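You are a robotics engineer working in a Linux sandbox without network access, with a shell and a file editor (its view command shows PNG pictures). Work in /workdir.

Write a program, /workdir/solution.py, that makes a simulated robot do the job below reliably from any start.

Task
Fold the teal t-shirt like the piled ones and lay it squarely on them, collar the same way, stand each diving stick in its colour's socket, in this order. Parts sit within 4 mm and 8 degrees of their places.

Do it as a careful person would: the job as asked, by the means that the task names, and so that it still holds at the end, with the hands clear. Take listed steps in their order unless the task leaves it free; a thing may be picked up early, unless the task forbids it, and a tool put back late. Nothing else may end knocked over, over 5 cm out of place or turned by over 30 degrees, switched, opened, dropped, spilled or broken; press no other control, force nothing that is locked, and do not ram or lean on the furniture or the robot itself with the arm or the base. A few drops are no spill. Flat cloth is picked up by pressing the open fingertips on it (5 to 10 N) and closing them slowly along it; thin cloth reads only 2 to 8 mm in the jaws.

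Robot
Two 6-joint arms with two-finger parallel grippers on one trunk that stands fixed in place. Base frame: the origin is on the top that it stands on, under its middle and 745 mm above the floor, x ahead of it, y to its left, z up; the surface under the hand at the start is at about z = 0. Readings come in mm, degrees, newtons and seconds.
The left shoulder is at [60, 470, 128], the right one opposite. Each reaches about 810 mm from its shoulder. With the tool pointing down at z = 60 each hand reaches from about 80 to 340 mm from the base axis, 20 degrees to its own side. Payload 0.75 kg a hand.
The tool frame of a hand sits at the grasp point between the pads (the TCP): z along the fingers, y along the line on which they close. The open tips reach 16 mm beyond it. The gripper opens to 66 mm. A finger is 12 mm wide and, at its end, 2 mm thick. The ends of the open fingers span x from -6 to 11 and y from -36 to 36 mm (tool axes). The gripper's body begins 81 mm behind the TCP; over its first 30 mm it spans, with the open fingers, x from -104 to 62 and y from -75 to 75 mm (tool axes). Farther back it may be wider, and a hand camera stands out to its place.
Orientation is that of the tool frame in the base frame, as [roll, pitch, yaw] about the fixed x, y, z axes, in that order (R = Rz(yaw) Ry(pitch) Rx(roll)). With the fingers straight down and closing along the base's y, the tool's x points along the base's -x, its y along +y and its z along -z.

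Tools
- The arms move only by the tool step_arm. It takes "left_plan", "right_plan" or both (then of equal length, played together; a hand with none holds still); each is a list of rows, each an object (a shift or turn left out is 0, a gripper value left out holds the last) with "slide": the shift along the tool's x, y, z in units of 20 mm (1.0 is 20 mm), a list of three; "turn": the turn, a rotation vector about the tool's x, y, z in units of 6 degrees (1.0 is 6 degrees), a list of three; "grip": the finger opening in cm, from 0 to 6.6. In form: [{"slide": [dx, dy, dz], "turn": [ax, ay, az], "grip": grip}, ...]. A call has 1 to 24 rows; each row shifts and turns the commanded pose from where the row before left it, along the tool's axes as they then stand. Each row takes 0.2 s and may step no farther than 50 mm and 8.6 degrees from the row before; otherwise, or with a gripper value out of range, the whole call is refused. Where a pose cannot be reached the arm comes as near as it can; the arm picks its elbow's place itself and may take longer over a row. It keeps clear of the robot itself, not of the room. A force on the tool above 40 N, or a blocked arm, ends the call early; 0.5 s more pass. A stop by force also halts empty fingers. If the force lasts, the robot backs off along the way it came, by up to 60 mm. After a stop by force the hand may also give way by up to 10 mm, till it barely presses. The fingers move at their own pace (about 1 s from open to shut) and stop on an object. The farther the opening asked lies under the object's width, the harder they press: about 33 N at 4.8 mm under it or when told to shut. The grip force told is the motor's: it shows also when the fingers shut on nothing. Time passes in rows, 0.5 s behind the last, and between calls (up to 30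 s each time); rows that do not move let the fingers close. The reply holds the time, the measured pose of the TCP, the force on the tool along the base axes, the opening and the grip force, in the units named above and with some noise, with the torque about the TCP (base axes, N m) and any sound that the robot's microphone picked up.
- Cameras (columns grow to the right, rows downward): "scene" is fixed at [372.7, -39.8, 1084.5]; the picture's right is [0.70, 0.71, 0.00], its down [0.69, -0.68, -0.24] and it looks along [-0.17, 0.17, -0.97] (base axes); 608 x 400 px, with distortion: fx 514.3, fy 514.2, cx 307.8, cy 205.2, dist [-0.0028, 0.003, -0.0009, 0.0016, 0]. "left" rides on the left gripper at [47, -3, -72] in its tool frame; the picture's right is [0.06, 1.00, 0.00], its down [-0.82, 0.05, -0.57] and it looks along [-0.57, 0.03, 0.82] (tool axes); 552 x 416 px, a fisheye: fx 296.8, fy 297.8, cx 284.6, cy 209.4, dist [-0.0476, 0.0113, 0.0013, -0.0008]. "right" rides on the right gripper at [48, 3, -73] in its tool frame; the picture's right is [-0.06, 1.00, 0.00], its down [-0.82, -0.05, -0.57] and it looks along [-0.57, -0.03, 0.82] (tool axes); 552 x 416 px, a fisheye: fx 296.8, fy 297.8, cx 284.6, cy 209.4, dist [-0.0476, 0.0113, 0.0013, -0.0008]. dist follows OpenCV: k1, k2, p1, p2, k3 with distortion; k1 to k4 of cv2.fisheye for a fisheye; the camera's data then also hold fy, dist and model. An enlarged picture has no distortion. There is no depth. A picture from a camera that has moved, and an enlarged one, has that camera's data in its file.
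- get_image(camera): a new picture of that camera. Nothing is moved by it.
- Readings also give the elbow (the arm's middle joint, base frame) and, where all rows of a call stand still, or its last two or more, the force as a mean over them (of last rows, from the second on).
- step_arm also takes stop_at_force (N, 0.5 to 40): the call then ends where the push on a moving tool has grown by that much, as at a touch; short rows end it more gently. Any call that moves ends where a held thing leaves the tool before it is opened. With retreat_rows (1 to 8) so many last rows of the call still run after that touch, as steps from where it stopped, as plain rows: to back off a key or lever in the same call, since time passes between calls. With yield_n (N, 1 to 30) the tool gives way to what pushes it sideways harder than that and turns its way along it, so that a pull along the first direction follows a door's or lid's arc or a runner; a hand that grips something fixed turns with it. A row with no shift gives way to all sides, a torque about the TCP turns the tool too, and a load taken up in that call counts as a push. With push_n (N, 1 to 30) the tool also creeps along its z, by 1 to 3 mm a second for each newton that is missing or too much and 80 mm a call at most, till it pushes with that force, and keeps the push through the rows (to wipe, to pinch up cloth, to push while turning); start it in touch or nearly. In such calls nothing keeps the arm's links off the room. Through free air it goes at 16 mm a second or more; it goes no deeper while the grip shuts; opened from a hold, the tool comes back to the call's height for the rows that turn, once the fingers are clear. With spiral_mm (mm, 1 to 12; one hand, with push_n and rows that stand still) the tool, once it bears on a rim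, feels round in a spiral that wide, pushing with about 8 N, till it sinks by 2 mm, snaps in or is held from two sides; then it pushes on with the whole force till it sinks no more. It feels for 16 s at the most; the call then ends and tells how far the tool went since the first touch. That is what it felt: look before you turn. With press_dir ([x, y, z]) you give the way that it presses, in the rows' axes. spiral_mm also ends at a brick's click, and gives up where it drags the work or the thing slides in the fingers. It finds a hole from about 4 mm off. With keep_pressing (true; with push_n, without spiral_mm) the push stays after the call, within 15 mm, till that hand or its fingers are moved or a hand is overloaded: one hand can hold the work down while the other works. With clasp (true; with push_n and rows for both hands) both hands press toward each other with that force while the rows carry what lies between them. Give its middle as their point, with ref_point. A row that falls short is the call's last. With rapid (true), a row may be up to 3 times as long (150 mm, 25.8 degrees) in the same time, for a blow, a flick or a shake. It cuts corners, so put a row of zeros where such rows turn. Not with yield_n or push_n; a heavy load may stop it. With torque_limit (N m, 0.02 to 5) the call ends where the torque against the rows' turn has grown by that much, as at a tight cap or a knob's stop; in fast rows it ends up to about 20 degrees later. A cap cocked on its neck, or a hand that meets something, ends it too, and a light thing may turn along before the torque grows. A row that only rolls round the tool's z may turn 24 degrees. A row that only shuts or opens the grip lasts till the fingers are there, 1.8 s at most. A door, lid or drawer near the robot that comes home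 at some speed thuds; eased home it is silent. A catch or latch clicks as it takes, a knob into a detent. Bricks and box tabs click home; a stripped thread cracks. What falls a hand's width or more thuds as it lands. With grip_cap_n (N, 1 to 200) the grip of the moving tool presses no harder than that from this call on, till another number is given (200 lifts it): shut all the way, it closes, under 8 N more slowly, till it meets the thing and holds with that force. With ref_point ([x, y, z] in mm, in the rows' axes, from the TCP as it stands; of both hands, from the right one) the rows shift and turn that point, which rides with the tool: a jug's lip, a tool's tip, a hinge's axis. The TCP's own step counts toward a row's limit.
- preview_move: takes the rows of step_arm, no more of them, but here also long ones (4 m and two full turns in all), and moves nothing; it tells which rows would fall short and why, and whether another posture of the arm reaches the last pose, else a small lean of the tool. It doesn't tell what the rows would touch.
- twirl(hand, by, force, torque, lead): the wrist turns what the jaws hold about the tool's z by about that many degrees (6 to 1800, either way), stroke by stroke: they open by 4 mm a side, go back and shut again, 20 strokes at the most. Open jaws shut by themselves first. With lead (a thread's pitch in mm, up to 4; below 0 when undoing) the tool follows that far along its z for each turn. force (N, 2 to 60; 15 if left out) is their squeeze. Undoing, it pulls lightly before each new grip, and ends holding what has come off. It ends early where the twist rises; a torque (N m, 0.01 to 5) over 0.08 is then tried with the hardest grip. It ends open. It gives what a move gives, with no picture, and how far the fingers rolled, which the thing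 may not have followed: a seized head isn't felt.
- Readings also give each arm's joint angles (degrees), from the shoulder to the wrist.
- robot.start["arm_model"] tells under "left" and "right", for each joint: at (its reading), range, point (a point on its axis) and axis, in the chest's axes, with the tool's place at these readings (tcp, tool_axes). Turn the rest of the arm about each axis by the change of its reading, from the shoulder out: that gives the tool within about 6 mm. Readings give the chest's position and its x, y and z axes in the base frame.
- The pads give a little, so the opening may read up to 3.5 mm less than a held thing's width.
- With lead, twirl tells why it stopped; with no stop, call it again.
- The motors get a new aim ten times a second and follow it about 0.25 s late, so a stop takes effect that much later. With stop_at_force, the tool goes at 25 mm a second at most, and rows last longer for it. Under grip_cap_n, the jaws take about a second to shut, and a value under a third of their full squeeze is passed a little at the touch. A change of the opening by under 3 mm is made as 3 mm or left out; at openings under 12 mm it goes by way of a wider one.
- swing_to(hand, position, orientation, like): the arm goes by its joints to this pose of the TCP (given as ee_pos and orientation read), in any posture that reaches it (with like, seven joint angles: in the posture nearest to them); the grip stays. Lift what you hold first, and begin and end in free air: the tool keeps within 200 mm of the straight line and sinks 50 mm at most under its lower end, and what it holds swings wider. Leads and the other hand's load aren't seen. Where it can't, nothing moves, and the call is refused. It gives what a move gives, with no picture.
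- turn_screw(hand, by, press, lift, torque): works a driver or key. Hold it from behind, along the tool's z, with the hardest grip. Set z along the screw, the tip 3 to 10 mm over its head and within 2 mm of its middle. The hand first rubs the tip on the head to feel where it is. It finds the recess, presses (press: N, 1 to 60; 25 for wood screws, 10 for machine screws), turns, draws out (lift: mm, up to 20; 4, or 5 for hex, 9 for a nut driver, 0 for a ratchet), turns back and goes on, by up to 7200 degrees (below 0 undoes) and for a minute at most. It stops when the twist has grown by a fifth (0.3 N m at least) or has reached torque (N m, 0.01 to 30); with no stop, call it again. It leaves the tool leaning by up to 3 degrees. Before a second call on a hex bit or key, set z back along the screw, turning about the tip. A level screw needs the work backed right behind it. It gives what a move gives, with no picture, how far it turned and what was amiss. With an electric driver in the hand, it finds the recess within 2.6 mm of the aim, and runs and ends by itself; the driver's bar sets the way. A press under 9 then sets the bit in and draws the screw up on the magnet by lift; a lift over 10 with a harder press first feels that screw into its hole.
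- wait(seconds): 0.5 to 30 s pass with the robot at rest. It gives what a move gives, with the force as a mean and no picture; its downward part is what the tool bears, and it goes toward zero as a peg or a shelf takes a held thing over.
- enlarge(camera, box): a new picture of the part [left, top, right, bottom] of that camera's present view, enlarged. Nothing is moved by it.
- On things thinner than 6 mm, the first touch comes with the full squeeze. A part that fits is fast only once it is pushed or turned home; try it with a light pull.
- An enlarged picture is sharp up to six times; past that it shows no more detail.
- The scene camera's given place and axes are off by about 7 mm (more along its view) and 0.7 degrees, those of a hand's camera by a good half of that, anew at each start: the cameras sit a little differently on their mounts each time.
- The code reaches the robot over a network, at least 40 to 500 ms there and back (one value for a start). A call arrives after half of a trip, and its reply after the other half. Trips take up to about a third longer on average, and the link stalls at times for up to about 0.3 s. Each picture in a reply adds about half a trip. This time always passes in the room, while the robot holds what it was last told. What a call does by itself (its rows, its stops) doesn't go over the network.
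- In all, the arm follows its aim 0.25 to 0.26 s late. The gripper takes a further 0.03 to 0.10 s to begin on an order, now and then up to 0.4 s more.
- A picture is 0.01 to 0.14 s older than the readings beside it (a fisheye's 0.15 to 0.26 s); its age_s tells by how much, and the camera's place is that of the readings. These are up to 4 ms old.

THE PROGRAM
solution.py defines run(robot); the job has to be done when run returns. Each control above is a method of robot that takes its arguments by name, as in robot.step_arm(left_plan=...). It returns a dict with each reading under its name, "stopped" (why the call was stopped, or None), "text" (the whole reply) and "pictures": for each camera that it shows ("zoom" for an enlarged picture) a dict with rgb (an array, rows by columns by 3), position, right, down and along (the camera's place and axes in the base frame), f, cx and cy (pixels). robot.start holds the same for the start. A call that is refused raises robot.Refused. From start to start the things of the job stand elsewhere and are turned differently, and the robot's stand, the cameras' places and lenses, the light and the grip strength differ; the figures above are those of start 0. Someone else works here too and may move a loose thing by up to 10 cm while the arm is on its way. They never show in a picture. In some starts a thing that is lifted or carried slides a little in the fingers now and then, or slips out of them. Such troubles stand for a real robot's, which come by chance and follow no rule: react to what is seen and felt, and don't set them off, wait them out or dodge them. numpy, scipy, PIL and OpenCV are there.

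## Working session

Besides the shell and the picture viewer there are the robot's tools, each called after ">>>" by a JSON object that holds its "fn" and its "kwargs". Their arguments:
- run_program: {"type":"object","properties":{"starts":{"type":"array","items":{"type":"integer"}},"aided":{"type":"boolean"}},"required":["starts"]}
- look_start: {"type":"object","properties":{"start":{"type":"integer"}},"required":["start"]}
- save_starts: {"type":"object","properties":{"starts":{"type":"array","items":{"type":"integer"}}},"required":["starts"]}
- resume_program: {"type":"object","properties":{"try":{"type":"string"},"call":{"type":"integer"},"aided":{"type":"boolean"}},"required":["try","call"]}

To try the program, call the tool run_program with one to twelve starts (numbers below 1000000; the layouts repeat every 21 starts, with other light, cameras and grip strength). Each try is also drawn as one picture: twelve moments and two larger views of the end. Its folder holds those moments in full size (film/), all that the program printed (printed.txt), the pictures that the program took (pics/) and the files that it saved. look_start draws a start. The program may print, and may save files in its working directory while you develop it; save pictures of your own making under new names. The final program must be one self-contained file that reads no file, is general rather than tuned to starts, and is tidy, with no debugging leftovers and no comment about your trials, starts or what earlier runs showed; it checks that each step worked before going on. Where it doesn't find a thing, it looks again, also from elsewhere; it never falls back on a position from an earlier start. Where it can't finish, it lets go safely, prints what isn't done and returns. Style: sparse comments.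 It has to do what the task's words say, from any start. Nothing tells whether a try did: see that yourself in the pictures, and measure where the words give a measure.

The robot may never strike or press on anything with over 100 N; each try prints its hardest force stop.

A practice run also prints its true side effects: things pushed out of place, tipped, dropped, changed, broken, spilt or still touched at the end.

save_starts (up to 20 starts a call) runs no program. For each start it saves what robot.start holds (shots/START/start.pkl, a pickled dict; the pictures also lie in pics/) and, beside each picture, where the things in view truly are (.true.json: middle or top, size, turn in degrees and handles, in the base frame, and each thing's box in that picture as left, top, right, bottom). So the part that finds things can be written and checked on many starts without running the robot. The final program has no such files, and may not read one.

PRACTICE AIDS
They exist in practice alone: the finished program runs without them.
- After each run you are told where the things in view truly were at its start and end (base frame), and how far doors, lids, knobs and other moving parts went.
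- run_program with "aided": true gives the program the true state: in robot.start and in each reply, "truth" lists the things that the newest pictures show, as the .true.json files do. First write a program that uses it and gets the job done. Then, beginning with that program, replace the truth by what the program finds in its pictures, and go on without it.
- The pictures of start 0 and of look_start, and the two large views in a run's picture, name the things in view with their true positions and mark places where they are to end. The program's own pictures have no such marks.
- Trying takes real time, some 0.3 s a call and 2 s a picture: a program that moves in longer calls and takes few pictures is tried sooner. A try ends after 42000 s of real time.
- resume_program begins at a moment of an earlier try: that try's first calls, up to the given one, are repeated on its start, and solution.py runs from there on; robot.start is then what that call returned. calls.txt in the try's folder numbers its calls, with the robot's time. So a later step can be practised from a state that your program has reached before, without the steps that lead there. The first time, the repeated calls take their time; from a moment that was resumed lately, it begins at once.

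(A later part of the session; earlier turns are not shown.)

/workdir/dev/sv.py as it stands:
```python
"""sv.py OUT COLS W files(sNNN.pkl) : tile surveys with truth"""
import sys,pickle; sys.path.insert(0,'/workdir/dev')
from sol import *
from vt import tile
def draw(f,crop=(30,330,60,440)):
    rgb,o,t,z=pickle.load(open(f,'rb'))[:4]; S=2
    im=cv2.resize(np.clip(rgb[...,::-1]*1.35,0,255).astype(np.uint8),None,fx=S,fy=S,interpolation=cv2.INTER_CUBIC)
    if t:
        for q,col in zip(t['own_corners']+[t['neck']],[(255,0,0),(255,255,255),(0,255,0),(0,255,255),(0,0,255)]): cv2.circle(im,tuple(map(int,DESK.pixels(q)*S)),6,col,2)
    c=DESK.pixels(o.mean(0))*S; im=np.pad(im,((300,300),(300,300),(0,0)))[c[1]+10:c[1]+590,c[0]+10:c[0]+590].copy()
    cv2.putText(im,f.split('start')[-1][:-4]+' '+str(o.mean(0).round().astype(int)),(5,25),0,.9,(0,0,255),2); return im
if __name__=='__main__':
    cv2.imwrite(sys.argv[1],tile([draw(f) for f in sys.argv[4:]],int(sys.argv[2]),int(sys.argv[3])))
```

```bash
cd /workdir/dev; cat src/b_marks.py src/c_sight.py src/d_cloth.py; cat vt.py
```

```text
# ---------------------------------------------------------------- sticks, sockets, calibration

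STICKS = ("purple", "green", "pink", "yellow", "blue", "red")
STICK_LENGTH, STICK_AXIS, SOCKET_TOP, SOCKET_MIDDLE = 120.0, 8.0, 36.0, 22.0
BENCH = Grid((60, -180), (620, 680), 1.0)


def whole_blobs(rgb, seen, grid, colour, gaps):
    """Measures of the blobs of a colour that nothing cuts off."""
    inside = cv2.erode(seen.astype(np.uint8), grid.disc(5)) > 0
    outlines = grid.outlines(tidy(coloured(rgb, colour) & seen, grid, 3, gaps))
    return [measure(o) for o in outlines if len(o) > 40 and inside[tuple(grid.pixels(o).T[::-1])].all()]


def lying_sticks(view, slack=0.1, grid=BENCH):
    """Middle and direction of each stick that lies in full view."""
    rgb, seen = view.top(grid, STICK_AXIS)
    found = {}
    for colour in STICKS:
        mask = tidy(coloured(rgb, colour) & seen, grid, 5, 1)
        parts = [o for o in grid.outlines(mask) if len(o) > 40 and measure(o)[3] < 45][:7]
        inside = cv2.erode(seen.astype(np.uint8), grid.disc(5)) > 0
        best = slack
        for count in (1, 2, 3):
            for group in itertools.combinations(parts, count):
                outline = np.vstack(group)
                middle, along, length, width, area = measure(outline)
                filled = sum(measure(o)[4] for o in group) / max(area, 1)
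                miss = abs(length / (STICK_LENGTH + 2) - 1)
                if (miss < best and 11 < width < 45 and filled > 0.68
                        and inside[tuple(grid.pixels(outline).T[::-1])].all()):
                    best, found[colour] = miss, (middle, along)
    return found


def sockets(view, grid=BENCH):
    """Middle of each socket in view: a round blob of colour beside others of its kind."""
    rgb, seen = view.top(grid, SOCKET_MIDDLE)
    blobs = [(colour, middle) for colour in STICKS
             for middle, _, length, width, _ in whole_blobs(rgb, seen, grid, colour, 13)
             if 23 < width < 42 and length < 85]
    mates = lambda p, colour: {c for c, q in blobs if c != colour and 38 < norm(p - q) < 80}
    return {c: p for c, p in sorted(blobs, key=lambda b: len(mates(b[1], b[0]))) if len(mates(p, c)) >= 2}


def sightings(view, slack):
    marks = {("stick", c): at(p, STICK_AXIS) for c, (p, _) in lying_sticks(view, slack).items()}
    marks.update({("socket", c): at(p, SOCKET_MIDDLE) for c, p in sockets(view).items()})
    return marks


def adjust(arms, views, slack):
    """Bundle adjustment of both arms' errors and of the sticks' and sockets' places."""
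    seen = [sightings(view, slack) for view in views]
    names = sorted({name for marks in seen for name in marks})
    if not names:
        return {}, dict.fromkeys(arms, 0)
    guess = vec([np.median([marks[n] for marks in seen if n in marks], 0) for n in names])
    data = [(view, [names.index(n) for n in marks], view.pixels(list(marks.values())),
             vec([0.5 if n[0] == "socket" else 1 for n in marks])[:, None]) for view, marks in zip(views, seen) if marks]
    spread = np.tile(vec(1.0, 0.7, 1.0, 2.5, 1.5, 2.0, 2.0, 2.0, 2.0, 0.3, 0.3, 0.3), 2)
    freedom = vec([[40, 40, 3 if n[0] == "socket" else 0.4] for n in names])

    def unpack(x):
        return dict(zip(arms, (x[:24] * spread).reshape(2, 12))), guess + x[24:].reshape(-1, 3) * freedom

    def misses(x):
        errors, points = unpack(x)
        pixels = np.concatenate([((view.pixels(points[i], view.pose(errors[view.arm.name])) - uv) * weight).ravel()
                                 for view, i, uv, weight in data]) / 0.6
        return np.r_[np.sign(pixels) * np.sqrt(4 * np.log1p(pixels ** 2 / 4)), x]

    x = np.r_[np.concatenate([arm.error for arm in arms.values()]) / spread, np.zeros(guess.size)]
    r = least_squares(misses, x, max_nfev=40)  #D
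    x = r.x  #D
    x = least_squares(misses, x, max_nfev=40).x  #F
    errors, points = unpack(x)
    for name, arm in arms.items():
        arm.error = errors[name]
    adjust.fit, adjust.spread = r, spread  #D
    counts = {h: sum(len(i) for view, i, _, _ in data if view.arm.name == h) for h in arms}
    return dict(zip(names, points)), counts


def park(rig, hand):
    arm = rig.arms[hand]
    place = arm.shoulder * [1, 1, 0] + vec(170, 130 * np.sign(arm.shoulder[1]), 280)
    return place, aim(arm.toward(place), 90), 66


def look_at(rig, hand, target, distance, swing=0.0, slant=0.0, roll=0.0, lowest=150):
    """Picture of a target, from as near the asked viewpoint as the arm gets; None if there is none."""
    arm = rig.arms[hand]
    for more, farther in sorted(itertools.product(range(0, 45, 5), range(-90, 200, 30)),
                                key=lambda o: o[0] + abs(o[1]) / 4):
        pose = viewing_pose(arm, target, distance + farther, swing, slant + more, roll)
        if pose[0][2] > lowest and arm.easy(pose):
            rig.move(**{hand: (*pose, 66)}, rest=1)
            return rig.look(hand)
    return None


def calibrate(rig):
    """The joints read some degrees off: find by how much from pictures taken in different postures."""
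    rig.move(right=park(rig, "right"))
    views, marks = [], {}
    for spot in ((380, 320, 0), (400, 120, 0), (300, 480, 0), (300, 200, 0)):
        views.append(look_at(rig, "left", spot, 380, slant=10))
        marks.update(sightings(views[-1], 0.15))
        if len(marks) >= 10:
            break
    if len(marks) < 3:
        raise Trouble("the diving sticks and their stand were not found")
    middle = at(np.mean(list(marks.values()), 0), 10)
    for viewpoint in ((330, 0, 10, -70), (300, -60, 35, -20), (250, 0, 40, 0), (300, 60, 35, 20),
                      (330, 0, 10, 70), (330, 0, 0, 140)):
        views.append(look_at(rig, "left", middle, *viewpoint))
    rig.move(left=park(rig, "left"))
    for viewpoint in ((700, 0, 55, 0), (480, -20, 50, -40), (420, 0, 40, 0), (360, 0, 50, 0), (480, 20, 50, 40),
                      (430, 0, 45, 90), (600, 0, 50, 60)):
        views.append(look_at(rig, "right", middle, *viewpoint))
    views = [view for view in views if view is not None]
    for slack in (0.2, 0.08):
        marks, counts = adjust(rig.arms, views, slack)
    rig.log('calibrated', counts, *[a.error for a in rig.arms.values()], 'res', np.median(np.abs(adjust.fit.fun[:-60])))  #D
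    if rig.truth:  #D
        SOCK = {'purple': (-50, -25), 'green': (-50, 25), 'pink': (0, -25), 'yellow': (0, 25), 'blue': (50, -25), 'red': (50, 25)}  #D
        rig.log('  mark errors', [(p - (rig.truth[n[1] + ' diving stick']['centre'] if n[0] == 'stick' else vec(rig.truth['diving stick stand']['centre']) + [*SOCK[n[1]], 4])).round(0).astype(int).tolist() for n, p in marks.items()])  #D
    return marks


# ---------------------------------------------------------------- seeing the shirts

DESK = Grid((-20, -780), (660, 460), 2.0)
PILE_LENGTH, PILE_WIDTH, PILE_TOP = 229.0, 189.0, 42.0


def mosaic(views, grid, z):
    """Top view pieced together from the steepest sight of each spot, and where there is one."""
    rgb, best = np.zeros((*grid.shape, 3), np.float32), np.full(grid.shape, 0.55)
    for view in views:
        part, seen = view.top(grid, z)
        eye = view.pose()[0]
        steep = seen * (eye[2] - z) / np.hypot(norm(grid.xy - eye[:2], axis=2), eye[2] - z)
        better = steep > best
        rgb[better], best[better] = part[better], steep[better]
    return rgb, best > 0.55


def even(outline, step=2.0):
    """A closed outline, smoothed, counter-clockwise and with evenly spaced points."""
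    ring = sum(np.roll(outline, i, 0) for i in (-1, 0, 1)) / 3
    if cv2.contourArea(ring.astype(np.float32), oriented=True) < 0:
        ring = ring[::-1]
    ring = np.vstack([ring, ring[:1]])
    run = np.r_[0, np.cumsum(norm(np.diff(ring, axis=0), axis=1))]
    return np.column_stack([np.interp(np.arange(0, run[-1], step), run, ring[:, i]) for i in (0, 1)])


class Blob:
    """A thing's outline in a top view."""

    def __init__(self, outline, rgb, seen):
        self.rgb, self.mask, self.outline = rgb, DESK.fill(outline), even(outline)
        self.middle, self.area = DESK.xy[self.mask].mean(0), self.mask.sum() * DESK.step ** 2
        inside = cv2.erode(seen.astype(np.uint8), DESK.disc(10)) > 0
        self.cut = outline[~inside[tuple(DESK.pixels(outline).T[::-1])]]

    def around(self, p, radius):
        """Share of a disc that the thing covers, and the way from the disc's middle into the thing."""
        disc = norm(DESK.xy - p, axis=2) < radius
        return self.mask[disc].mean(), unit((DESK.xy[disc & self.mask] - p).sum(0))

    def farthest(self, way, among=None):
        points = self.outline if among is None else self.outline[among]
        return points[np.argmax(points @ way)]

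    def inset(self, p, depth):
        return p + self.around(p, 45)[1] * depth

    def corners(self, bluntest=0.41):
        """Outline indices of the convex corners, with the share of a disc that each one fills."""
        disc = DESK.disc(60).astype(np.float32)
        cover = cv2.filter2D(self.mask.astype(np.float32), -1, disc / disc.sum())
        share = cover[tuple(DESK.pixels(self.outline).T[::-1])]
        share = sum(np.roll(share, i) for i in range(-2, 3)) / 5 + np.linspace(0, 1e-4, len(share))
        least = np.min([np.roll(share, i) for i in range(-17, 18) if i], 0)
        return [(i, share[i]) for i in np.flatnonzero((share < least) & (share < bluntest))]

    def stretch(self, i, j):
        """The outline from index i on to index j."""
        return np.roll(self.outline, -i, 0)[:(j - i) % len(self.outline) + 1]


def survey(rig, hand, spots, select, z, others=()):
    """Pictures from above until the thing that select() picks is seen whole; None if it is nowhere."""
    views, spots, others, blob = [], list(spots), list(others), None
    for _ in range(10):
        views += [v for v in (look_at(rig, hand, at(spot, z), 400) for spot in spots) if v is not None]
        blob = select(views, *mosaic(views, DESK, z))
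        if blob is not None and len(blob.cut) > 2 and len(views) < 7:
            spots = [blob.cut[np.argmin(norm(blob.cut - blob.cut.mean(0), axis=1))] + [7 * len(views), 0]]
        elif blob is None and others:
            spots = [others.pop(0)]
        else:
            break
    if blob is not None:
        blob.views = views
        pickle.dump((blob.rgb.astype(np.uint8), blob.outline, rig.truth.get('teal t-shirt'), z), open(f's{rig.calls:03d}.pkl', 'wb'))  #D
        rig.log('survey', hand, len(views), 'area', round(blob.area), 'cut', len(blob.cut))  #D
    return blob


def pick_shirt(views, rgb, seen):
    mask = tidy(coloured(rgb, "teal") & seen, DESK, 6, 10)
    blobs = [Blob(o, rgb, seen) for o in DESK.outlines(mask)[:4] if len(o) > 100]
    dark = [b for b in blobs if np.median(rgb[b.mask].max(1)) < 190 and b.middle[0] < 580 and b.area > 2500]
    return dark[0] if dark else None


def pick_pile(views, rgb, seen):
    """The pale blob with a yellow print."""
    _, saturation, value = cv2.cvtColor(rgb, cv2.COLOR_RGB2HSV).transpose(2, 0, 1)
    sun = tidy(coloured(rgb, "yellow") & seen, DESK, 30, 1)
    mask = tidy(seen & (((saturation < 0.2) & (value > 70)) | sun), DESK, 6, 22)
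    mask = tidy(mask & (DESK.xy[..., 0] < 500), DESK, 24, 1)
    for outline in DESK.outlines(mask)[:4]:
        if (DESK.fill(outline) & sun).sum() * DESK.step ** 2 > 1500:
            blob = Blob(outline, rgb, seen)
            blob.print = DESK.xy[blob.mask & sun].mean(0)
            return blob
    return None


def squared(outline, angle):
    """Frame at the middle of the near edge of the rectangle that fits an outline, and its length and width."""
    def sides(a):
        s, w = Frame((0, 0), a).local(outline).T
        return np.percentile(s, [6, 90]), np.percentile(w, [10, 90]), s, w

    def misfit(a):
        (near, far), (right, left), s, w = sides(a)
        return np.minimum(np.abs([s - near, s - far, w - right, w - left]).min(0), 8).mean()

    angle = min(angle + np.arange(-30, 30, 0.5), key=misfit)
    (near, far), (right, left), _, _ = sides(angle)
    return Frame(Frame((0, 0), angle).place(near, (right + left) / 2), angle), far - near, left - right


def find_pile(rig, guess=(220, 80)):
    """The pile's frame: it starts in the middle of the collar edge and runs toward the fold."""
    blob = survey(rig, "left", [guess], pick_pile, PILE_TOP - 10, [(220, -60), (200, 220), (350, 80), (250, -220)])
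    if blob is not None and norm(blob.middle - guess) > 70:
        blob = survey(rig, "left", [blob.middle], pick_pile, PILE_TOP - 10)
    if blob is None:
        raise Trouble("the pile was not found")
    frame, length, width = squared(blob.outline, heading(blob.print - blob.middle))
    rig.log('pile', frame.place(length / 2, 0), frame.angle, length, width, rig.truth.get('folded white t-shirt'))  #D
    return Frame(frame.place((length - PILE_LENGTH) / 2, 0), frame.angle)


def table_edge(views):
    """How far ahead the table ends."""
    strip = Grid((420, -620), (660, -20), 2.0)
    rgb, seen = mosaic(views, strip, 0)
    steps = norm(rgb[4:] - rgb[:-4], axis=2) * (seen[4:] & seen[:-4])
    strength = np.minimum(steps, 60).sum(1) / np.maximum((seen[4:] & seen[:-4]).sum(1), 40)
    return strip.xy[np.argmax(strength) + 2, 0, 0] if strength.max() > 22 else 600.0


# ---------------------------------------------------------------- handling cloth

LENGTH, HALF_WIDTH = 410.0, 150.0
PINCH_OPENING = 40.0


def off_pile(pile, points):
    s, w = pile.local(points).T
    return np.maximum(np.abs(s - PILE_LENGTH / 2) - PILE_LENGTH / 2, np.abs(w) - PILE_WIDTH / 2)


def spare_reach(arm, pile, points):
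    """How much farther the hand could pinch; beside the pile it has to stay steep to clear it."""
    ways = vec(points).reshape(-1, 2) - arm.shoulder[:2]
    distances = norm(ways, axis=1)
    camera = arm.shoulder[:2] + ways * (1 - 112 / distances)[:, None]
    return np.where(off_pile(pile, camera) < 20, 712, 750) - distances


def plan_lane(rig, pile, sticks, edge):
    """Where to spread the shirt: the frame starts in the middle of the hem and runs toward the collar."""
    left, right = rig.arms["left"], rig.arms["right"]
    corners = pile.places([(s, w) for s in (0, PILE_LENGTH) for w in (-PILE_WIDTH / 2, PILE_WIDTH / 2)])

    def margins(lane):
        return np.r_[
            spare_reach(left, pile, lane.places([(20, 72), (200, 72), (385, 65), (410, 128)])) + 5,
            norm(lane.places([(0, -150), (0, -100), (0, -50)]) - right.shoulder[:2], axis=1).min() - 140,
            edge + 25 - lane.places([(410, -50), (380, -150), (320, -245)])[:, 0].max(),
            lane.local(corners)[:, 1].min() - HALF_WIDTH + 15,
            lane.local(sticks)[:, 1].min() - HALF_WIDTH,
            off_pile(pile, lane.places([(250, 215), (320, 245)])).min() / 2 + 45,
            660 - right.distance(lane.place(300, 230)),
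            lane.place(20, 128)[0] - 85]

    lanes = (Frame((x, y), angle) for angle in range(0, 31, 3) for x in range(90, 240, 10) for y in range(-440, -100, 10))
    lane = min(lanes, key=lambda lane: np.exp(-margins(lane) / 15).sum())
    plan_lane.margins = margins(lane)  #D
    return lane


class Slipped(Trouble):
    """The cloth left a hand, or never was in it."""


class Hands:
    """Pinching, carrying and letting go of cloth. Points are those of the fingertips."""

    def __init__(self, rig):
        self.rig, self.azimuth = rig, {}

    def pose(self, hand, tips, dip=90):
        arm = self.rig.arms[hand]
        azimuth = None if hand == "left" and arm.distance(tips) > 580 else self.azimuth.get(hand)
        return arm.reach(tips, azimuth, dip) or by_tips(tips, aim(arm.toward(tips), max(40 - tips[2] / 8, -20)))

    def pinch(self, opening=PINCH_OPENING, dip=90, base=0.0, **grips):
        """Each grip is a place and the direction along which the fingers are to close."""
        rig, poses = self.rig, {}
        for hand, (place, closing) in grips.items():
            usual = rig.arms[hand].toward(place) + (25 if hand == "right" else -25)
            self.azimuth[hand] = usual + wrap(closing + 90 - usual, 180)
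            poses[hand] = self.pose(hand, at(place, base + 6), dip)
        rig.move(**{h: [(p + UP * 90, frame, opening), (p + UP * 40, frame), (p, frame)] for h, (p, frame) in poses.items()})
        for hand, (p, _) in poses.items():
            here, frame = rig.pose(hand)
            rig.state('near', [hand]); rig.log('   want', tips_of(poses[hand]))  #D
            rows = [row(frame.T @ at(p - here, 0))] + [row()] * 3 + [row(opening=opening * f) for f in (0.66, 0.33, 0)]
            rig.step({hand: rows}, push_n=6, press_dir=(frame.T @ -UP).tolist())
            rig.state('shut', [hand])  #D
        return [hand for hand in grips if not self.holds(hand)]

    def holds(self, hand):
        return 0.6 < self.rig.width(hand) < 30

    def carry(self, dip=90, stride=40, rest=0, **paths):
        done = self.rig.move(**{h: [self.pose(h, vec(p), dip) for p in path] for h, path in paths.items()},
                             stride=stride, rest=rest)
        self.rig.state('carried', paths)  #D
        if not done or not all(self.holds(hand) for hand in paths):
            raise Slipped("the shirt slipped out of the fingers")

    def release(self, *hands, opening=34):
        rig = self.rig
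        rig.grip(hands, opening, 1)
        away = {}
        for hand in hands:
            p, frame = rig.pose(hand)
            back = p - frame[:, 2] * 25 + UP * 25
            away[hand] = [(back, frame), (at(back - frame[:, 2] * 30, max(back[2] + 40, 150)), frame, 66)]
        rig.move(**away)


def find_hem(shirt, lane):
    """The hem's left and right corner: the ends of a long straight edge on the near side."""
    best, hem = np.inf, None
    for (i, first), (j, second) in itertools.permutations(shirt.corners(), 2):
        edge = shirt.stretch(i, j)
        chord = edge[-1] - edge[0]
        bend = np.abs((edge - edge[0]) @ left_of(unit(chord))).max()
        skew = abs(wrap(heading(chord) + 90 - lane.angle))
        if 150 < norm(chord) < 335 and bend < 70 and skew < 55:
            cost = (lane.local(edge[[0, -1]])[:, 0].mean() / 60 + (first + second) * 6 + bend / 40 + skew / 40
                    + abs(norm(chord) - 290) / 50)
            if cost < best:
                best, hem = cost, (edge[0], edge[-1])
    return hem
"""vt.py OUT COLS W files.pkl : tile raw views"""
import sys,pickle,cv2,numpy as np,os
def tile(ims,cols,W):
    ims=[cv2.resize(i,(W,int(i.shape[0]*W/i.shape[1])),interpolation=cv2.INTER_AREA if i.shape[1]>W else cv2.INTER_CUBIC) for i in ims]
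    H=max(i.shape[0] for i in ims); ims=[np.pad(i,((0,H-i.shape[0]),(0,0),(0,0))) for i in ims]
    while len(ims)%cols: ims.append(np.zeros_like(ims[0]))
    return np.vstack([np.hstack(ims[i:i+cols]) for i in range(0,len(ims),cols)])
if __name__=='__main__':
    ims=[]
    for f in sys.argv[4:]:
        im=pickle.load(open(f,'rb'))[0]['rgb'][...,::-1].copy(); cv2.putText(im,'/'.join(f.split('/')[-2:])[:-4],(3,14),0,.55,(0,0,255),1); ims.append(im)
    cv2.imwrite(sys.argv[1],tile(ims,int(sys.argv[2]),int(sys.argv[3])))
```

```bash
cd /workdir; python dev/sv.py dev/t.png 5 380 runs/012_start46/s{055,069,086,104,120,131,142,157}.pkl runs/012_start47/s{053,067,080,098,114,130,141,152,165}.pkl; python dev/sv.py dev/t1.png 5 380 runs/012_start49/s{057,071,086,101,119,137,144,157}.pkl runs/012_start53/s{053,067,078,097,113,129,140,153}.pkl
```

```text
(no output)
```

View /workdir/dev/t.png

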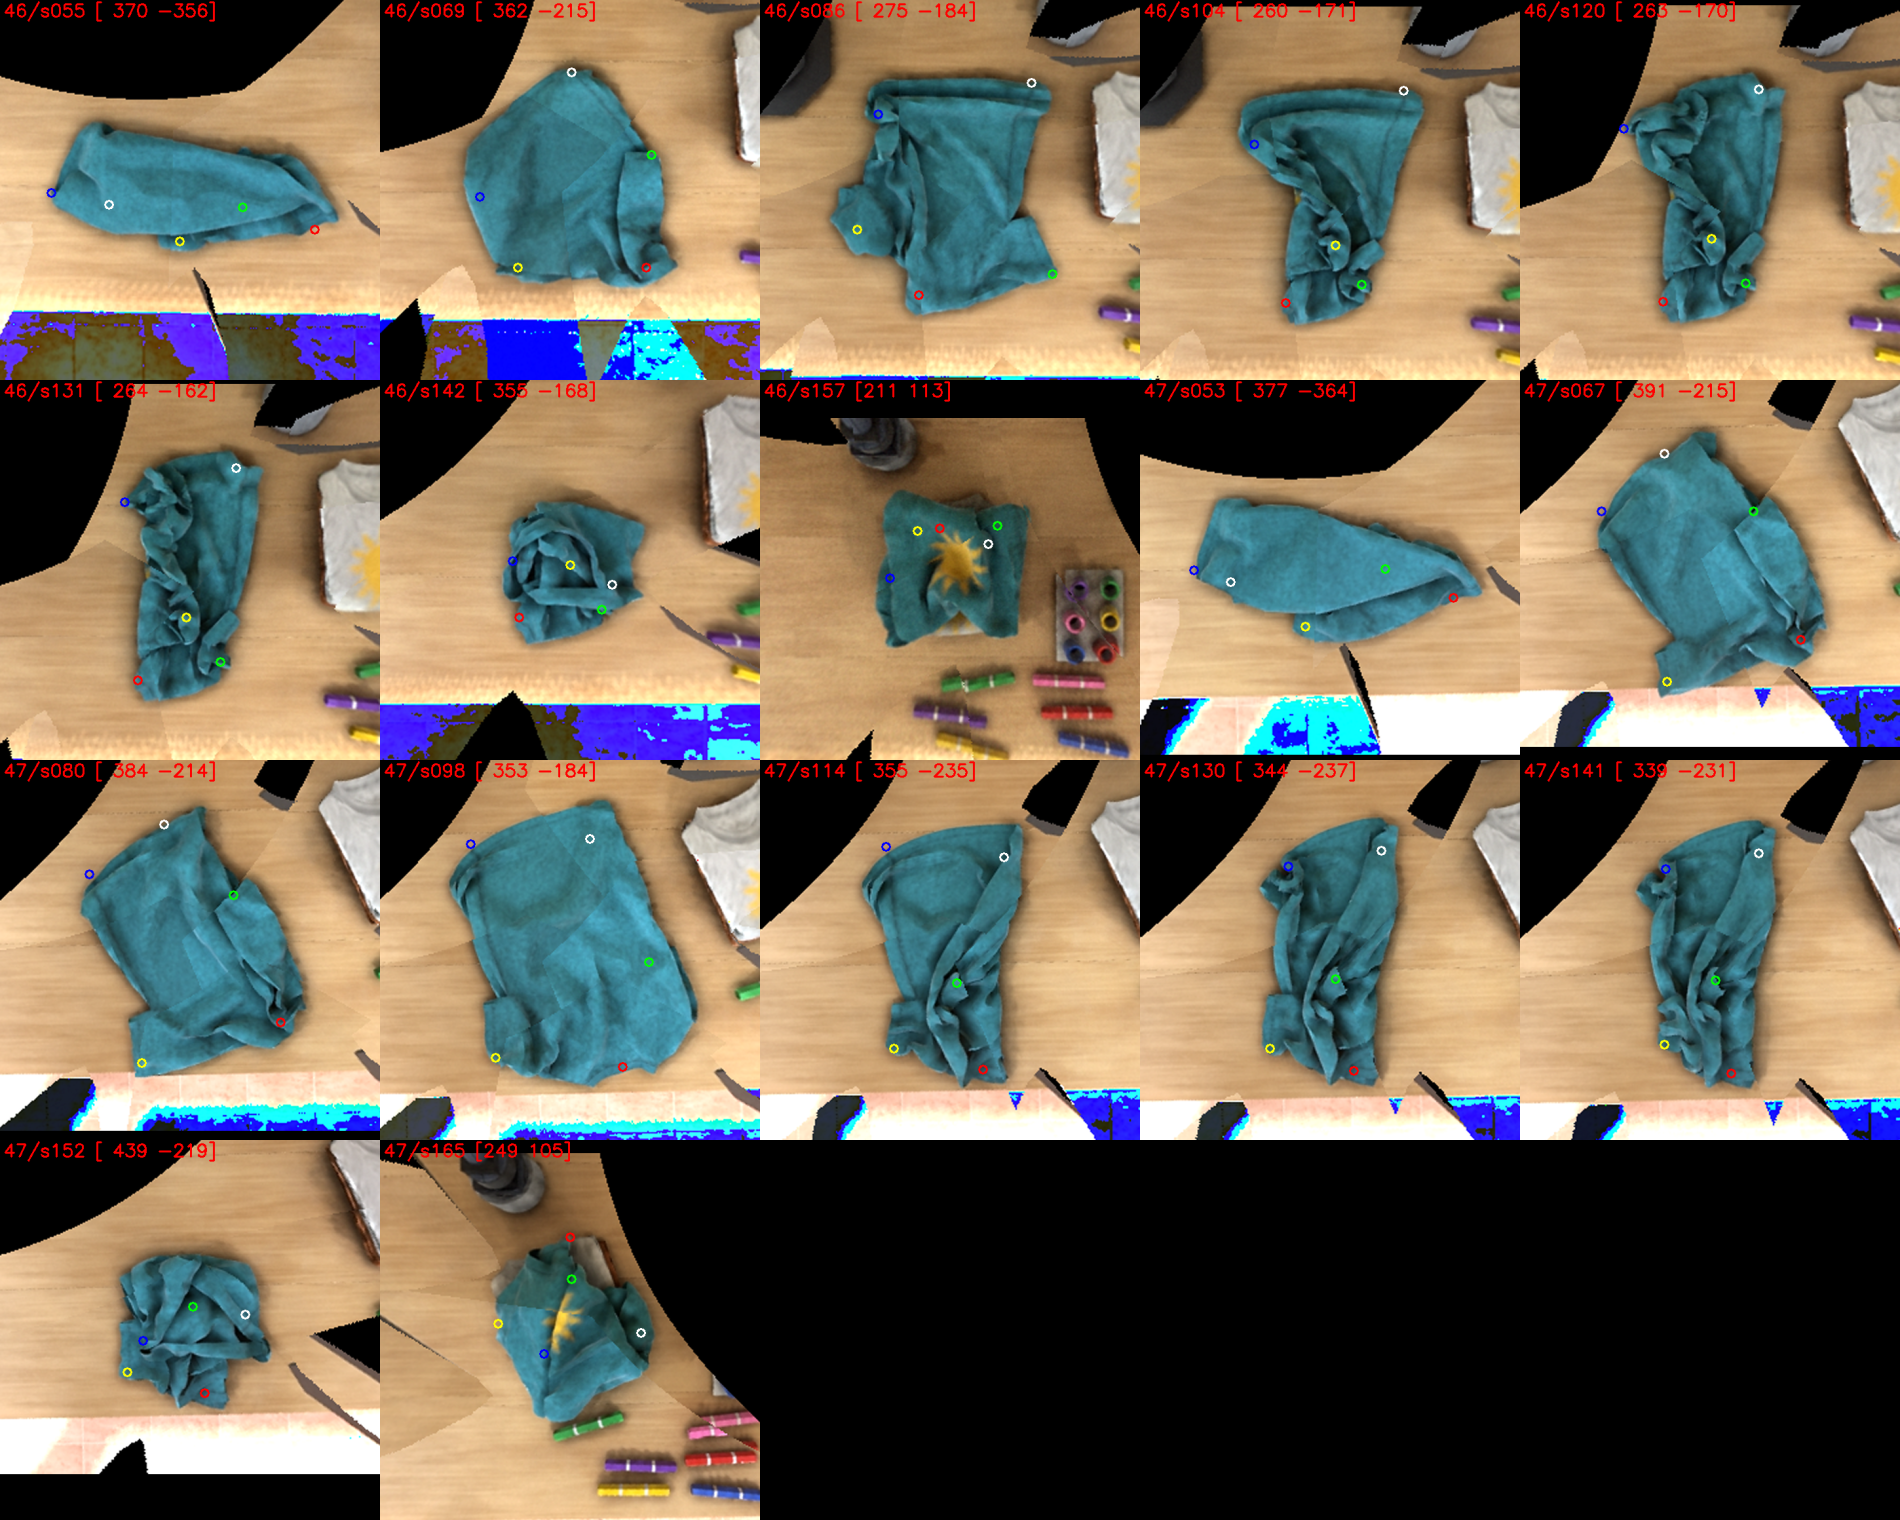

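View /workdir/dev/t1.png

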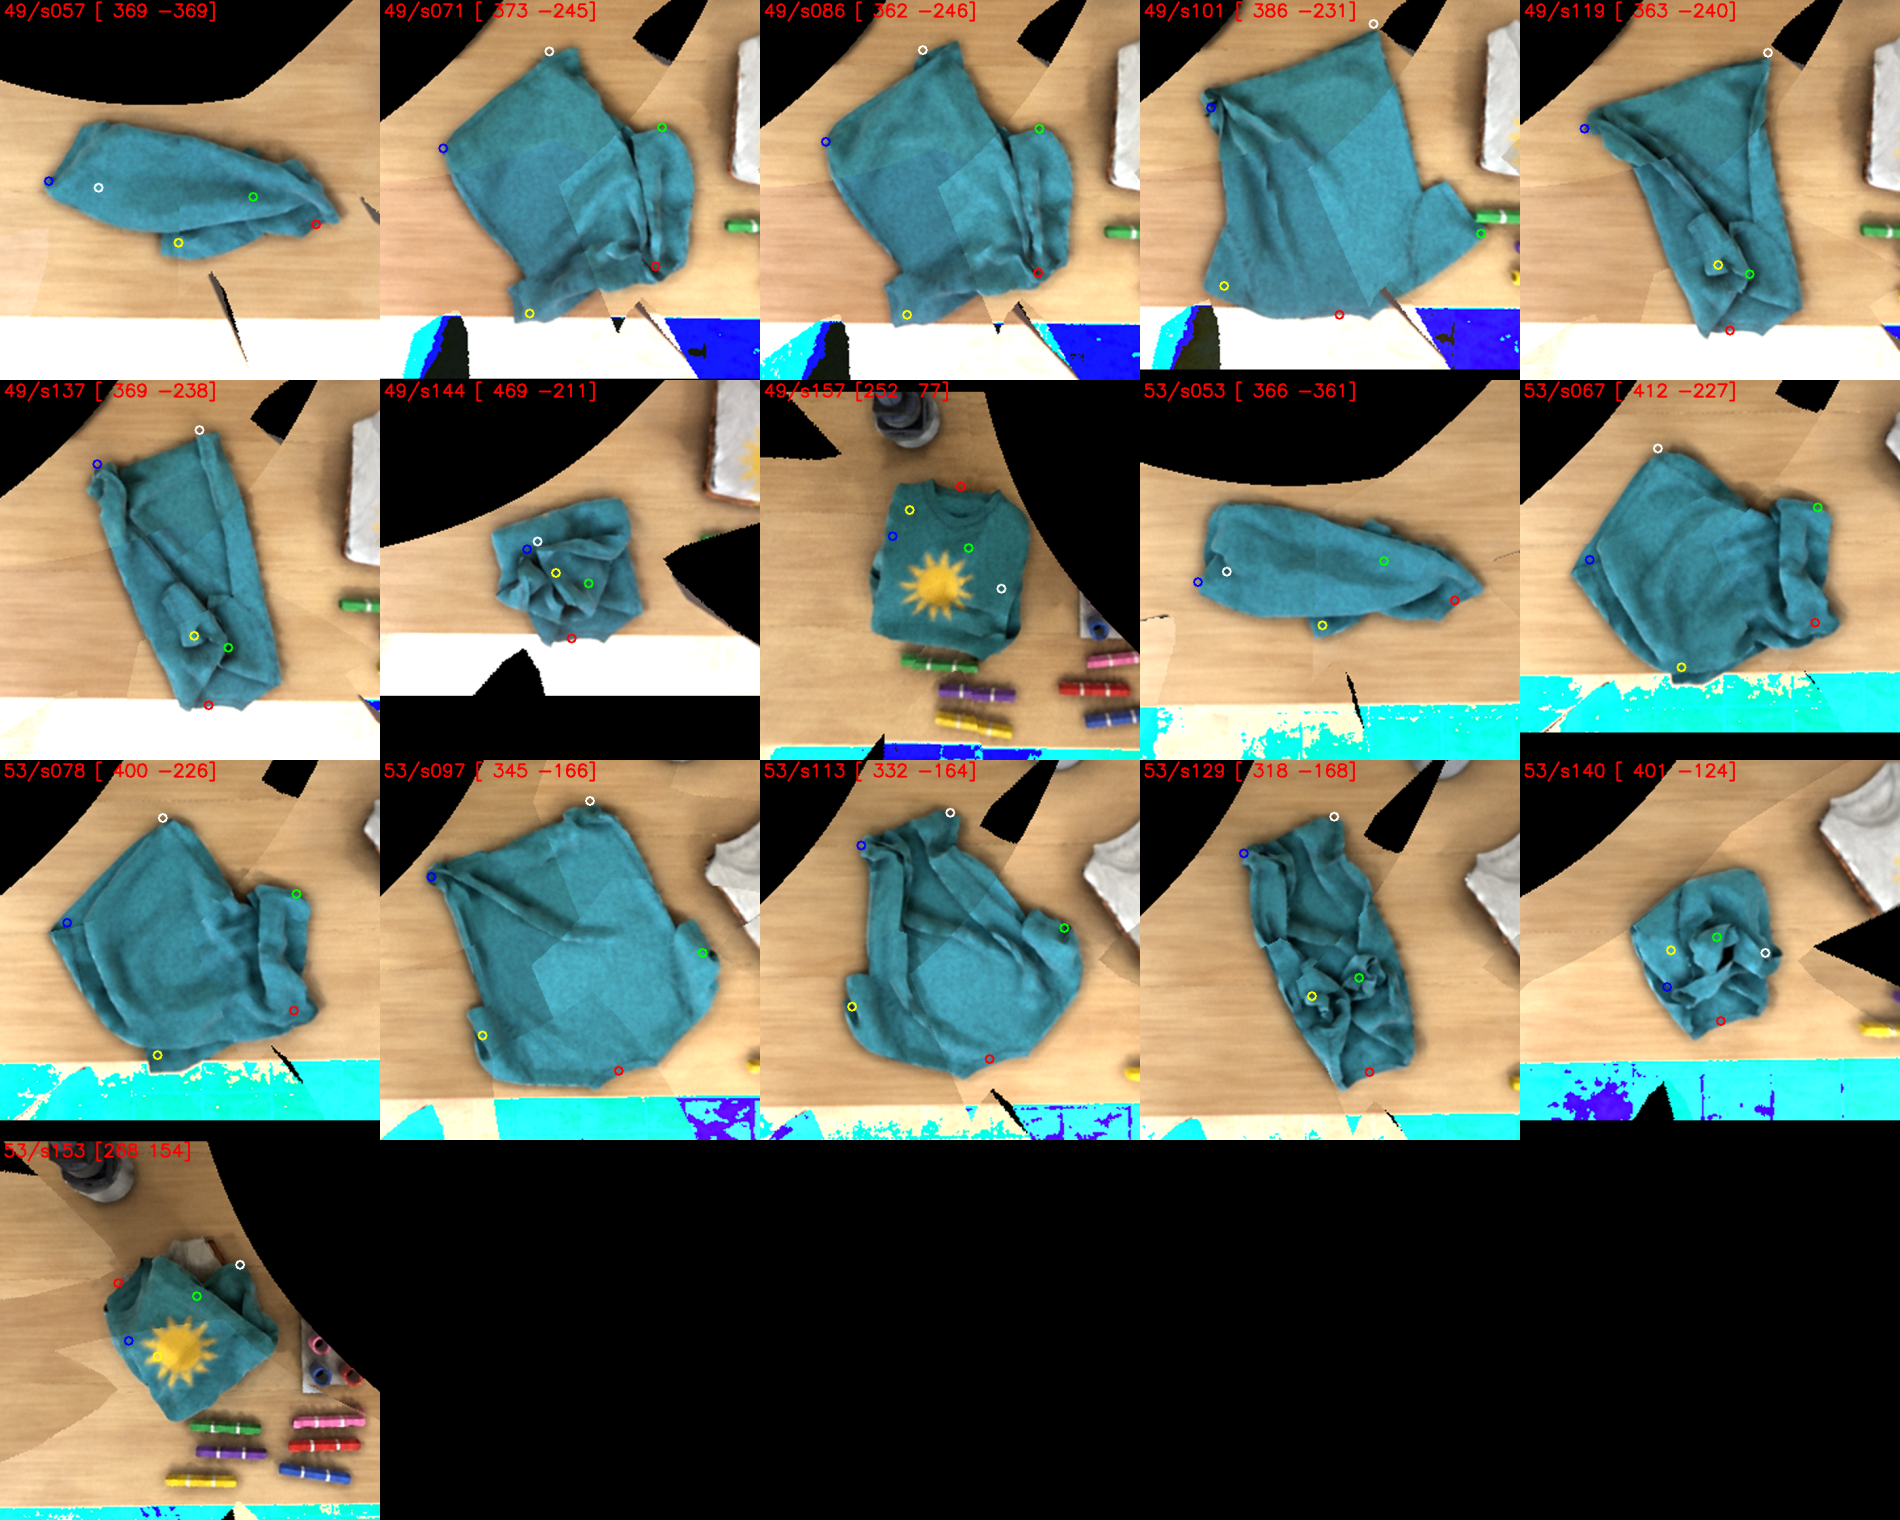

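```bash
cd /workdir; python dev/sv.py dev/t.png 6 320 runs/012_start57/s{057,071,090,106,122,129,142}.pkl runs/012_start59/s{056,070,087,114,136,153,164}.pkl runs/012_start42/s{062,076}.pkl runs/012_start45/s{058,072,083}.pkl runs/012_start50/s{055,069}.pkl runs/012_start54/s{058,072,083}.pkl runs/012_start55/s{057,071}.pkl runs/012_start62/s{055,069}.pkl; cat runs/012_start49/log.txt | cut -c1-230
```

```text
[30 t=47.3 r=129] STOP r:[45, -28, 167] F[-1, 0, 5] w65.9 g0.1 stopped in row 5 (right hand): the force on the tool passed its limit at 70 N (the readings are from after the stop) (hand on the robot's body); the commanded pose is 
[35 t=53.8 r=216] calibrated {'left': 67, 'right': 35} [0.4, 0.1, 0.1, 0.4, -2.8, -1.0, -0.9, -3.4, -3.2, -0.3, 0.1, 0.2] [0.5, -0.0, 0.4, -1.5, -1.7, -0.3, 1.3, -0.2, -2.2, -0.2, 0.4, 0.2] res 0.4
[35 t=53.8 r=216]   mark errors [[8, -2, 2], [7, -1, 4], [7, -2, 2], [7, -2, 3], [8, -1, 6], [8, -1, 5], [7, -4, 0], [3, -2, 0], [8, -3, 0], [5, -2, 0], [6, -3, 0], [4, -2, 0]]
[40 t=80.6 r=285] survey left 2 area 36860 cut 0
[40 t=80.6 r=285] pile [251.4, 74.6] -5.8 212.2 177.3 {'name': 'folded white t-shirt', 'centre': [243.0, 78.0, 31.0], 'size': [189.0, 229.0, 21.0], 'yaw': 86.0, 'tilt': 0, 'foot_top_z': [21.0, 42.0]}
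[45 t=86.9 r=308] survey right 2 area 33748 cut 0
[45 t=86.9 r=309] lane [160.0, -300.0] 21.0 edge 564.0 [53.0, 72.0, 36.0, 88.0, 16.0, 20.0, 46.0, 26.0, 36.0, 84.0, 48.0]
[47 t=89.7 r=318] survey right 1 area 33708 cut 0
[47 t=89.7 r=318] tips [402.2, -379.1] [202.4, -209.6] 26.3 25.8
[47 t=89.7 r=318]    TRUE [[296, -268, 1], [348, -309, 1], [382, -335, 5], [226, -223, 1]] [357.0, -374.0, 1.0] open 0.2 top 73.0
[47 t=89.7 r=318] neck [388.7, -359.3] true [357.0, -374.0] off 35.0
[47 t=89.7 r=318] bundle to [380.0, -160.0] [380.0, -570.0]
[49 t=97.5 r=487] shut r:[392, -354, 1] F[3, 0, 9] w3.5 g32.1 
[49 t=97.5 r=487] t: 97.5
left_ee_pos: [287.8, 255.3, 278.4]
left_orientation: [179.9, -2.7, 136.4]
left_contact_force: [2.5, -2.4, 0.8]
left_mean force: [3.61, -3.15, 1.4]
left_wrist_torque: [0.02, 0.09, -0.02]
left_width: 65.9
left_grasp_force: 0.1
left_joint angles: [43.3, -6.4, 0.0, 87.7, -0.1, 101.3, -0.4]
left_elbow: [78.9, 452.0, 433.0]
right_ee_pos: [388.9, -354.6, 18.4]
right_orientation: [179.8, -1.7, 122.1]
right_contact_force: [3.4, -0.2, 8.9]
right_mean force: [2.06, 0.46, 7.78]
right_wrist_torque: [-0.02, 0.03, 0.0]
right_width: 3.5
right_grasp_force: 32.1
right_joint angles: [18.4, 11.6, 0.0, 118.2, 2.2, 50.4, 74.8]
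right_elbow: [172.0, -432.9, 410.1]
right joints allow a turn about the tool's z of: [100.0, -250.0]
chest position: [-0.2, -0.2, 128.0]
chest axes: [[1.0, 0.0, 0.0001], [0.0, 1.0, -0.0001], [-0.0001, 0.0001, 1.0]]
stops so far: 1, the hardest at 70 N
[51 t=105.8 r=842] laid r:[390, -166, 16] F[-7, -7, 1] w3.5 g32.0 
[57 t=113.9 r=964] survey right 2 area 57176 cut 0
[57 t=113.9 r=964]    TRUE [[354, -583, 2], [364, -509, 2], [378, -273, 1], [447, -386, 1]] [419.0, -175.0, 2.0] open 0.4 top 45.0
[57 t=113.9 r=964] neck [402.3, -166.2] true [419.0, -175.0] off 18.8
[57 t=113.9 r=964] cuff [442.5, -391.9] true [447.0, -386.0] off 7.4
[57 t=113.9 r=964]    nudged left [397.7, -157.6, 108.6] [397.7, -157.6, 108.6] 4.0
[58 t=118.3 r=990] near l:[404, -166, 12] F[2, -2, 4] w40.2 g0.1 
[58 t=118.3 r=990]    want [402.3, -166.2, 6.0]
[59 t=125.8 r=1289] shut l:[397, -173, 7] F[1, -4, 9] w3.5 g7.0 
[59 t=125.8 r=1289] near r:[441, -393, 12] F[-1, -1, 4] w40.2 g0.0 
[59 t=125.8 r=1289]    want [442.5, -391.9, 6.0]
[60 t=129.4 r=1435] shut r:[446, -391, 1] F[6, 1, 12] w4.7 g32.1 
[60 t=129.4 r=1435] span 223.6
[61 t=134.2 r=1612] carried l:[159, -203, 428] F[-3, 21, -14] w3.5 g6.1 r:[235, -396, 382] F[5, 0, 7] w4.3 g32.1 
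[62 t=138.7 r=1762] carried l:[490, -110, 22] F[-11, 14, 2] w3.5 g6.4 r:[558, -310, 20] F[-19, -4, -1] w4.3 g32.5 
[71 t=152.1 r=1894] survey right 3 area 97372 cut 0
[71 t=152.1 r=1894]    TRUE [[309, -440, 2], [160, -278, 6], [275, -106, 20], [559, -307, 15]] [487.0, -116.0, 2.0] open 0.7 top 37.0
[71 t=152.1 r=1894] hem a None true [160.0, -278.0] off None
[71 t=152.1 r=1894] hem b None true [309.0, -440.0] off None
[72 t=156.8 r=1911] near r:[162, -276, 13] F[1, 2, 5] w40.2 g0.1 
[72 t=156.8 r=1911]    want [160.0, -278.0, 6.0]
[73 t=160.2 r=1980] shut r:[160, -278, 2] F[-1, -3, 15] w0.4 g31.6 
[76 t=164.6 r=2048] near r:[170, -273, 14] F[2, 2, 4] w55.0 g0.0 
[76 t=164.6 r=2048]    want [167.9, -276.7, 6.0]
[77 t=167.5 r=2113] shut r:[169, -276, 3] F[-1, -1, 16] w2.0 g32.1 
[78 t=168.8 r=2144] carried r:[153, -254, 15] F[-2, -5, 2] w2.0 g32.2 
[86 t=179.0 r=2220] survey right 3 area 99560 cut 0
[86 t=179.0 r=2220]    TRUE [[288, -436, 2], [148, -288, 2], [267, -110, 20], [551, -312, 12]] [488.0, -111.0, 2.0] open 0.7 top 35.0
[86 t=179.0 r=2220] hem a None true [148.0, -288.0] off None
[86 t=179.0 r=2220] hem b None true [288.0, -436.0] off None
[87 t=183.5 r=2238] near l:[148, -290, 11] F[1, -1, 3] w39.4 g0.0 
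[87 t=183.5 r=2238]    want [148.0, -288.0, 6.0]
[88 t=191.1 r=2466] shut l:[159, -290, 7] F[2, -10, 9] w2.0 g5.1 
[88 t=191.1 r=2466] near r:[292, -434, 11] F[0, 0, 3] w40.2 g0.0 
[88 t=191.1 r=2466]    want [288.0, -436.0, 6.0]
[89 t=194.4 r=2587] shut r:[290, -434, 2] F[1, -1, 12] w2.0 g32.3 
[91 t=203.8 r=2820] carried l:[513, -37, 433] F[-8, 11, -6] w2.0 g4.7 r:[608, -261, 437] F[-10, -4, -7] w2.0 g31.7 
[92 t=208.4 r=2938] carried l:[145, -172, 19] F[-2, 21, 0] w1.6 g4.9 r:[241, -406, 22] F[9, 0, -2] w2.0 g31.8 
[101 t=221.1 r=3034] survey right 3 area 122152 cut 0
[101 t=221.1 r=3034]    TRUE [[260, -412, 25], [133, -163, 2], [451, 1, 8], [532, -391, 7]] [577.0, -215.0, -3.0] open 0.8 top 29.0
[101 t=221.1 r=3034] body [192.0, -293.1] 20.0 279.9 slope -7.2 5.8 length 404.8
[101 t=221.1 r=3034] fold 1 s 318.6 w 184.3 reach 207.3
[101 t=221.1 r=3034]    nudged right [443.0, -20.9, 112.0] [443.0, -20.9, 112.0] 4.0
[102 t=224.5 r=3041] near r:[447, -19, 17] F[2, 3, 4] w39.8 g0.2 
[102 t=224.5 r=3041]    want [443.6, -20.8, 6.0]
[103 t=232.0 r=3209] shut r:[445, -19, 3] F[-1, -2, 10] w4.3 g5.3 
[104 t=234.9 r=3272] carried r:[490, -192, 6] F[16, 12, 0] w4.3 g4.9 
[106 t=238.8 r=3353] fold -1 s 288.8 w 202.5 reach 225.5
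[107 t=241.2 r=3360] near r:[529, -398, 21] F[3, 0, 4] w40.2 g0.1 
[107 t=241.2 r=3360]    want [524.2, -400.2, 6.0]
[108 t=244.1 r=3423] shut r:[526, -399, 2] F[-4, 0, 9] w2.7 g32.3 
[109 t=247.5 r=3520] carried r:[463, -196, 18] F[1, 1, 5] w2.7 g31.7 
[119 t=259.2 r=3624] survey right 4 area 79152 cut 0
[119 t=259.2 r=3624]    TRUE [[268, -433, 10], [153, -153, 2], [490, -180, 23], [475, -228, 13]] [576.0, -210.0, 0.0] open 0.6 top 43.0
[119 t=259.2 r=3624] fold 1 s 30.1 w 111.8 reach 136.8
[120 t=262.6 r=3635] near r:[189, -169, 7] F[1, 2, 4] w39.8 g0.1 
[120 t=262.6 r=3635]    want [187.3, -171.9, 6.0]
[121 t=270.2 r=3801] shut r:[191, -172, 3] F[3, 2, 13] w4.7 g6.8 
[122 t=271.7 r=3840] carried r:[193, -202, 19] F[1, 5, 3] w2.7 g32.1 
[124 t=274.6 r=3901] fold -1 s 34.3 w 132.4 reach 155.4
[125 t=276.9 r=3914] near r:[266, -399, 13] F[2, 1, 5] w39.8 g0.0 
[125 t=276.9 r=3914]    want [260.4, -404.9, 6.0]
[126 t=284.6 r=4150] shut r:[262, -403, 2] F[0, 1, 10] w3.9 g12.0 
[127 t=286.6 r=4207] carried r:[238, -336, 21] F[2, 1, 6] w3.5 g12.5 
[137 t=297.9 r=4307] survey right 4 area 76188 cut 0
[137 t=297.9 r=4307]    TRUE [[208, -380, 17], [157, -223, 30], [488, -179, 22], [470, -231, 14]] [576.0, -210.0, 0.0] open 0.5 top 40.0
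[137 t=297.9 r=4307] strip -1.6 403.0 {'right': np.float64(-11.60485945090847)}
[138 t=301.8 r=4322] near r:[222, -292, 8] F[1, 2, 4] w39.8 g0.0 
[138 t=301.8 r=4322]    want [214.8, -292.4, 6.0]
[139 t=304.9 r=4390] shut r:[217, -291, 2] F[2, 2, 14] w4.7 g32.3 
[140 t=308.9 r=4485] carried r:[520, -203, 21] F[-16, -9, -1] w4.7 g31.8 
[144 t=315.7 r=4598] survey right 1 area 36776 cut 0
[144 t=315.7 r=4598]    TRUE [[435, -277, 44], [423, -260, 38], [489, -182, 17], [471, -232, 14]] [572.0, -208.0, 2.0] open 0.3 top 66.0
[144 t=315.7 r=4598] packet 196.9 405.0 {'left': np.float64(80.07045830827519), 'right': np.float64(-82.82562276507073)}
[144 t=315.7 r=4598]    nudged left [379.4, -140.1, 115.9] [379.4, -140.1, 115.9] 4.0
[145 t=319.4 r=4612] near l:[385, -149, 14] F[1, -3, 5] w43.7 g0.1 
[145 t=319.4 r=4612]    want [383.1, -147.2, 12.0]
[146 t=323.1 r=4714] shut l:[377, -154, 8] F[5, -11, 11] w4.3 g31.9 
[146 t=323.1 r=4714] near r:[432, -302, 21] F[2, -1, 4] w43.7 g0.0 
[146 t=323.1 r=4714]    want [429.2, -303.5, 12.0]
[147 t=325.9 r=4802] shut r:[431, -302, 8] F[-1, -1, 10] w3.5 g32.3 
[148 t=329.3 r=4896] carried l:[466, -128, 257] F[3, -5, -3] w3.9 g32.3 r:[505, -279, 290] F[-12, -3, -9] w3.1 g31.8 
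[149 t=333.6 r=4980] carried l:[154, 172, 288] F[2, -7, 6] w3.9 g32.1 r:[140, 4, 275] F[2, 11, 6] w3.1 g32.1 
[150 t=337.4 r=5065] carried l:[349, 143, 71] F[-8, 6, 1] w3.9 g31.7 r:[332, -19, 70] F[-8, -9, 0] w3.1 g31.7 
[157 t=348.6 r=5167] survey left 2 area 51664 cut 0
[157 t=348.6 r=5167] {'name': 'teal t-shirt', 'centre': [254.0, 69.0, 52.0], 'corners': [[114.0, -5.0, 43.0], [332.0, -46.0, 41.0], [369.0, 162.0, 44.0], [155.0, 186.0, 35.0]], 'top_z': 79.0, 'own_corners': [[199.0, -13.0, 22.0], 
```

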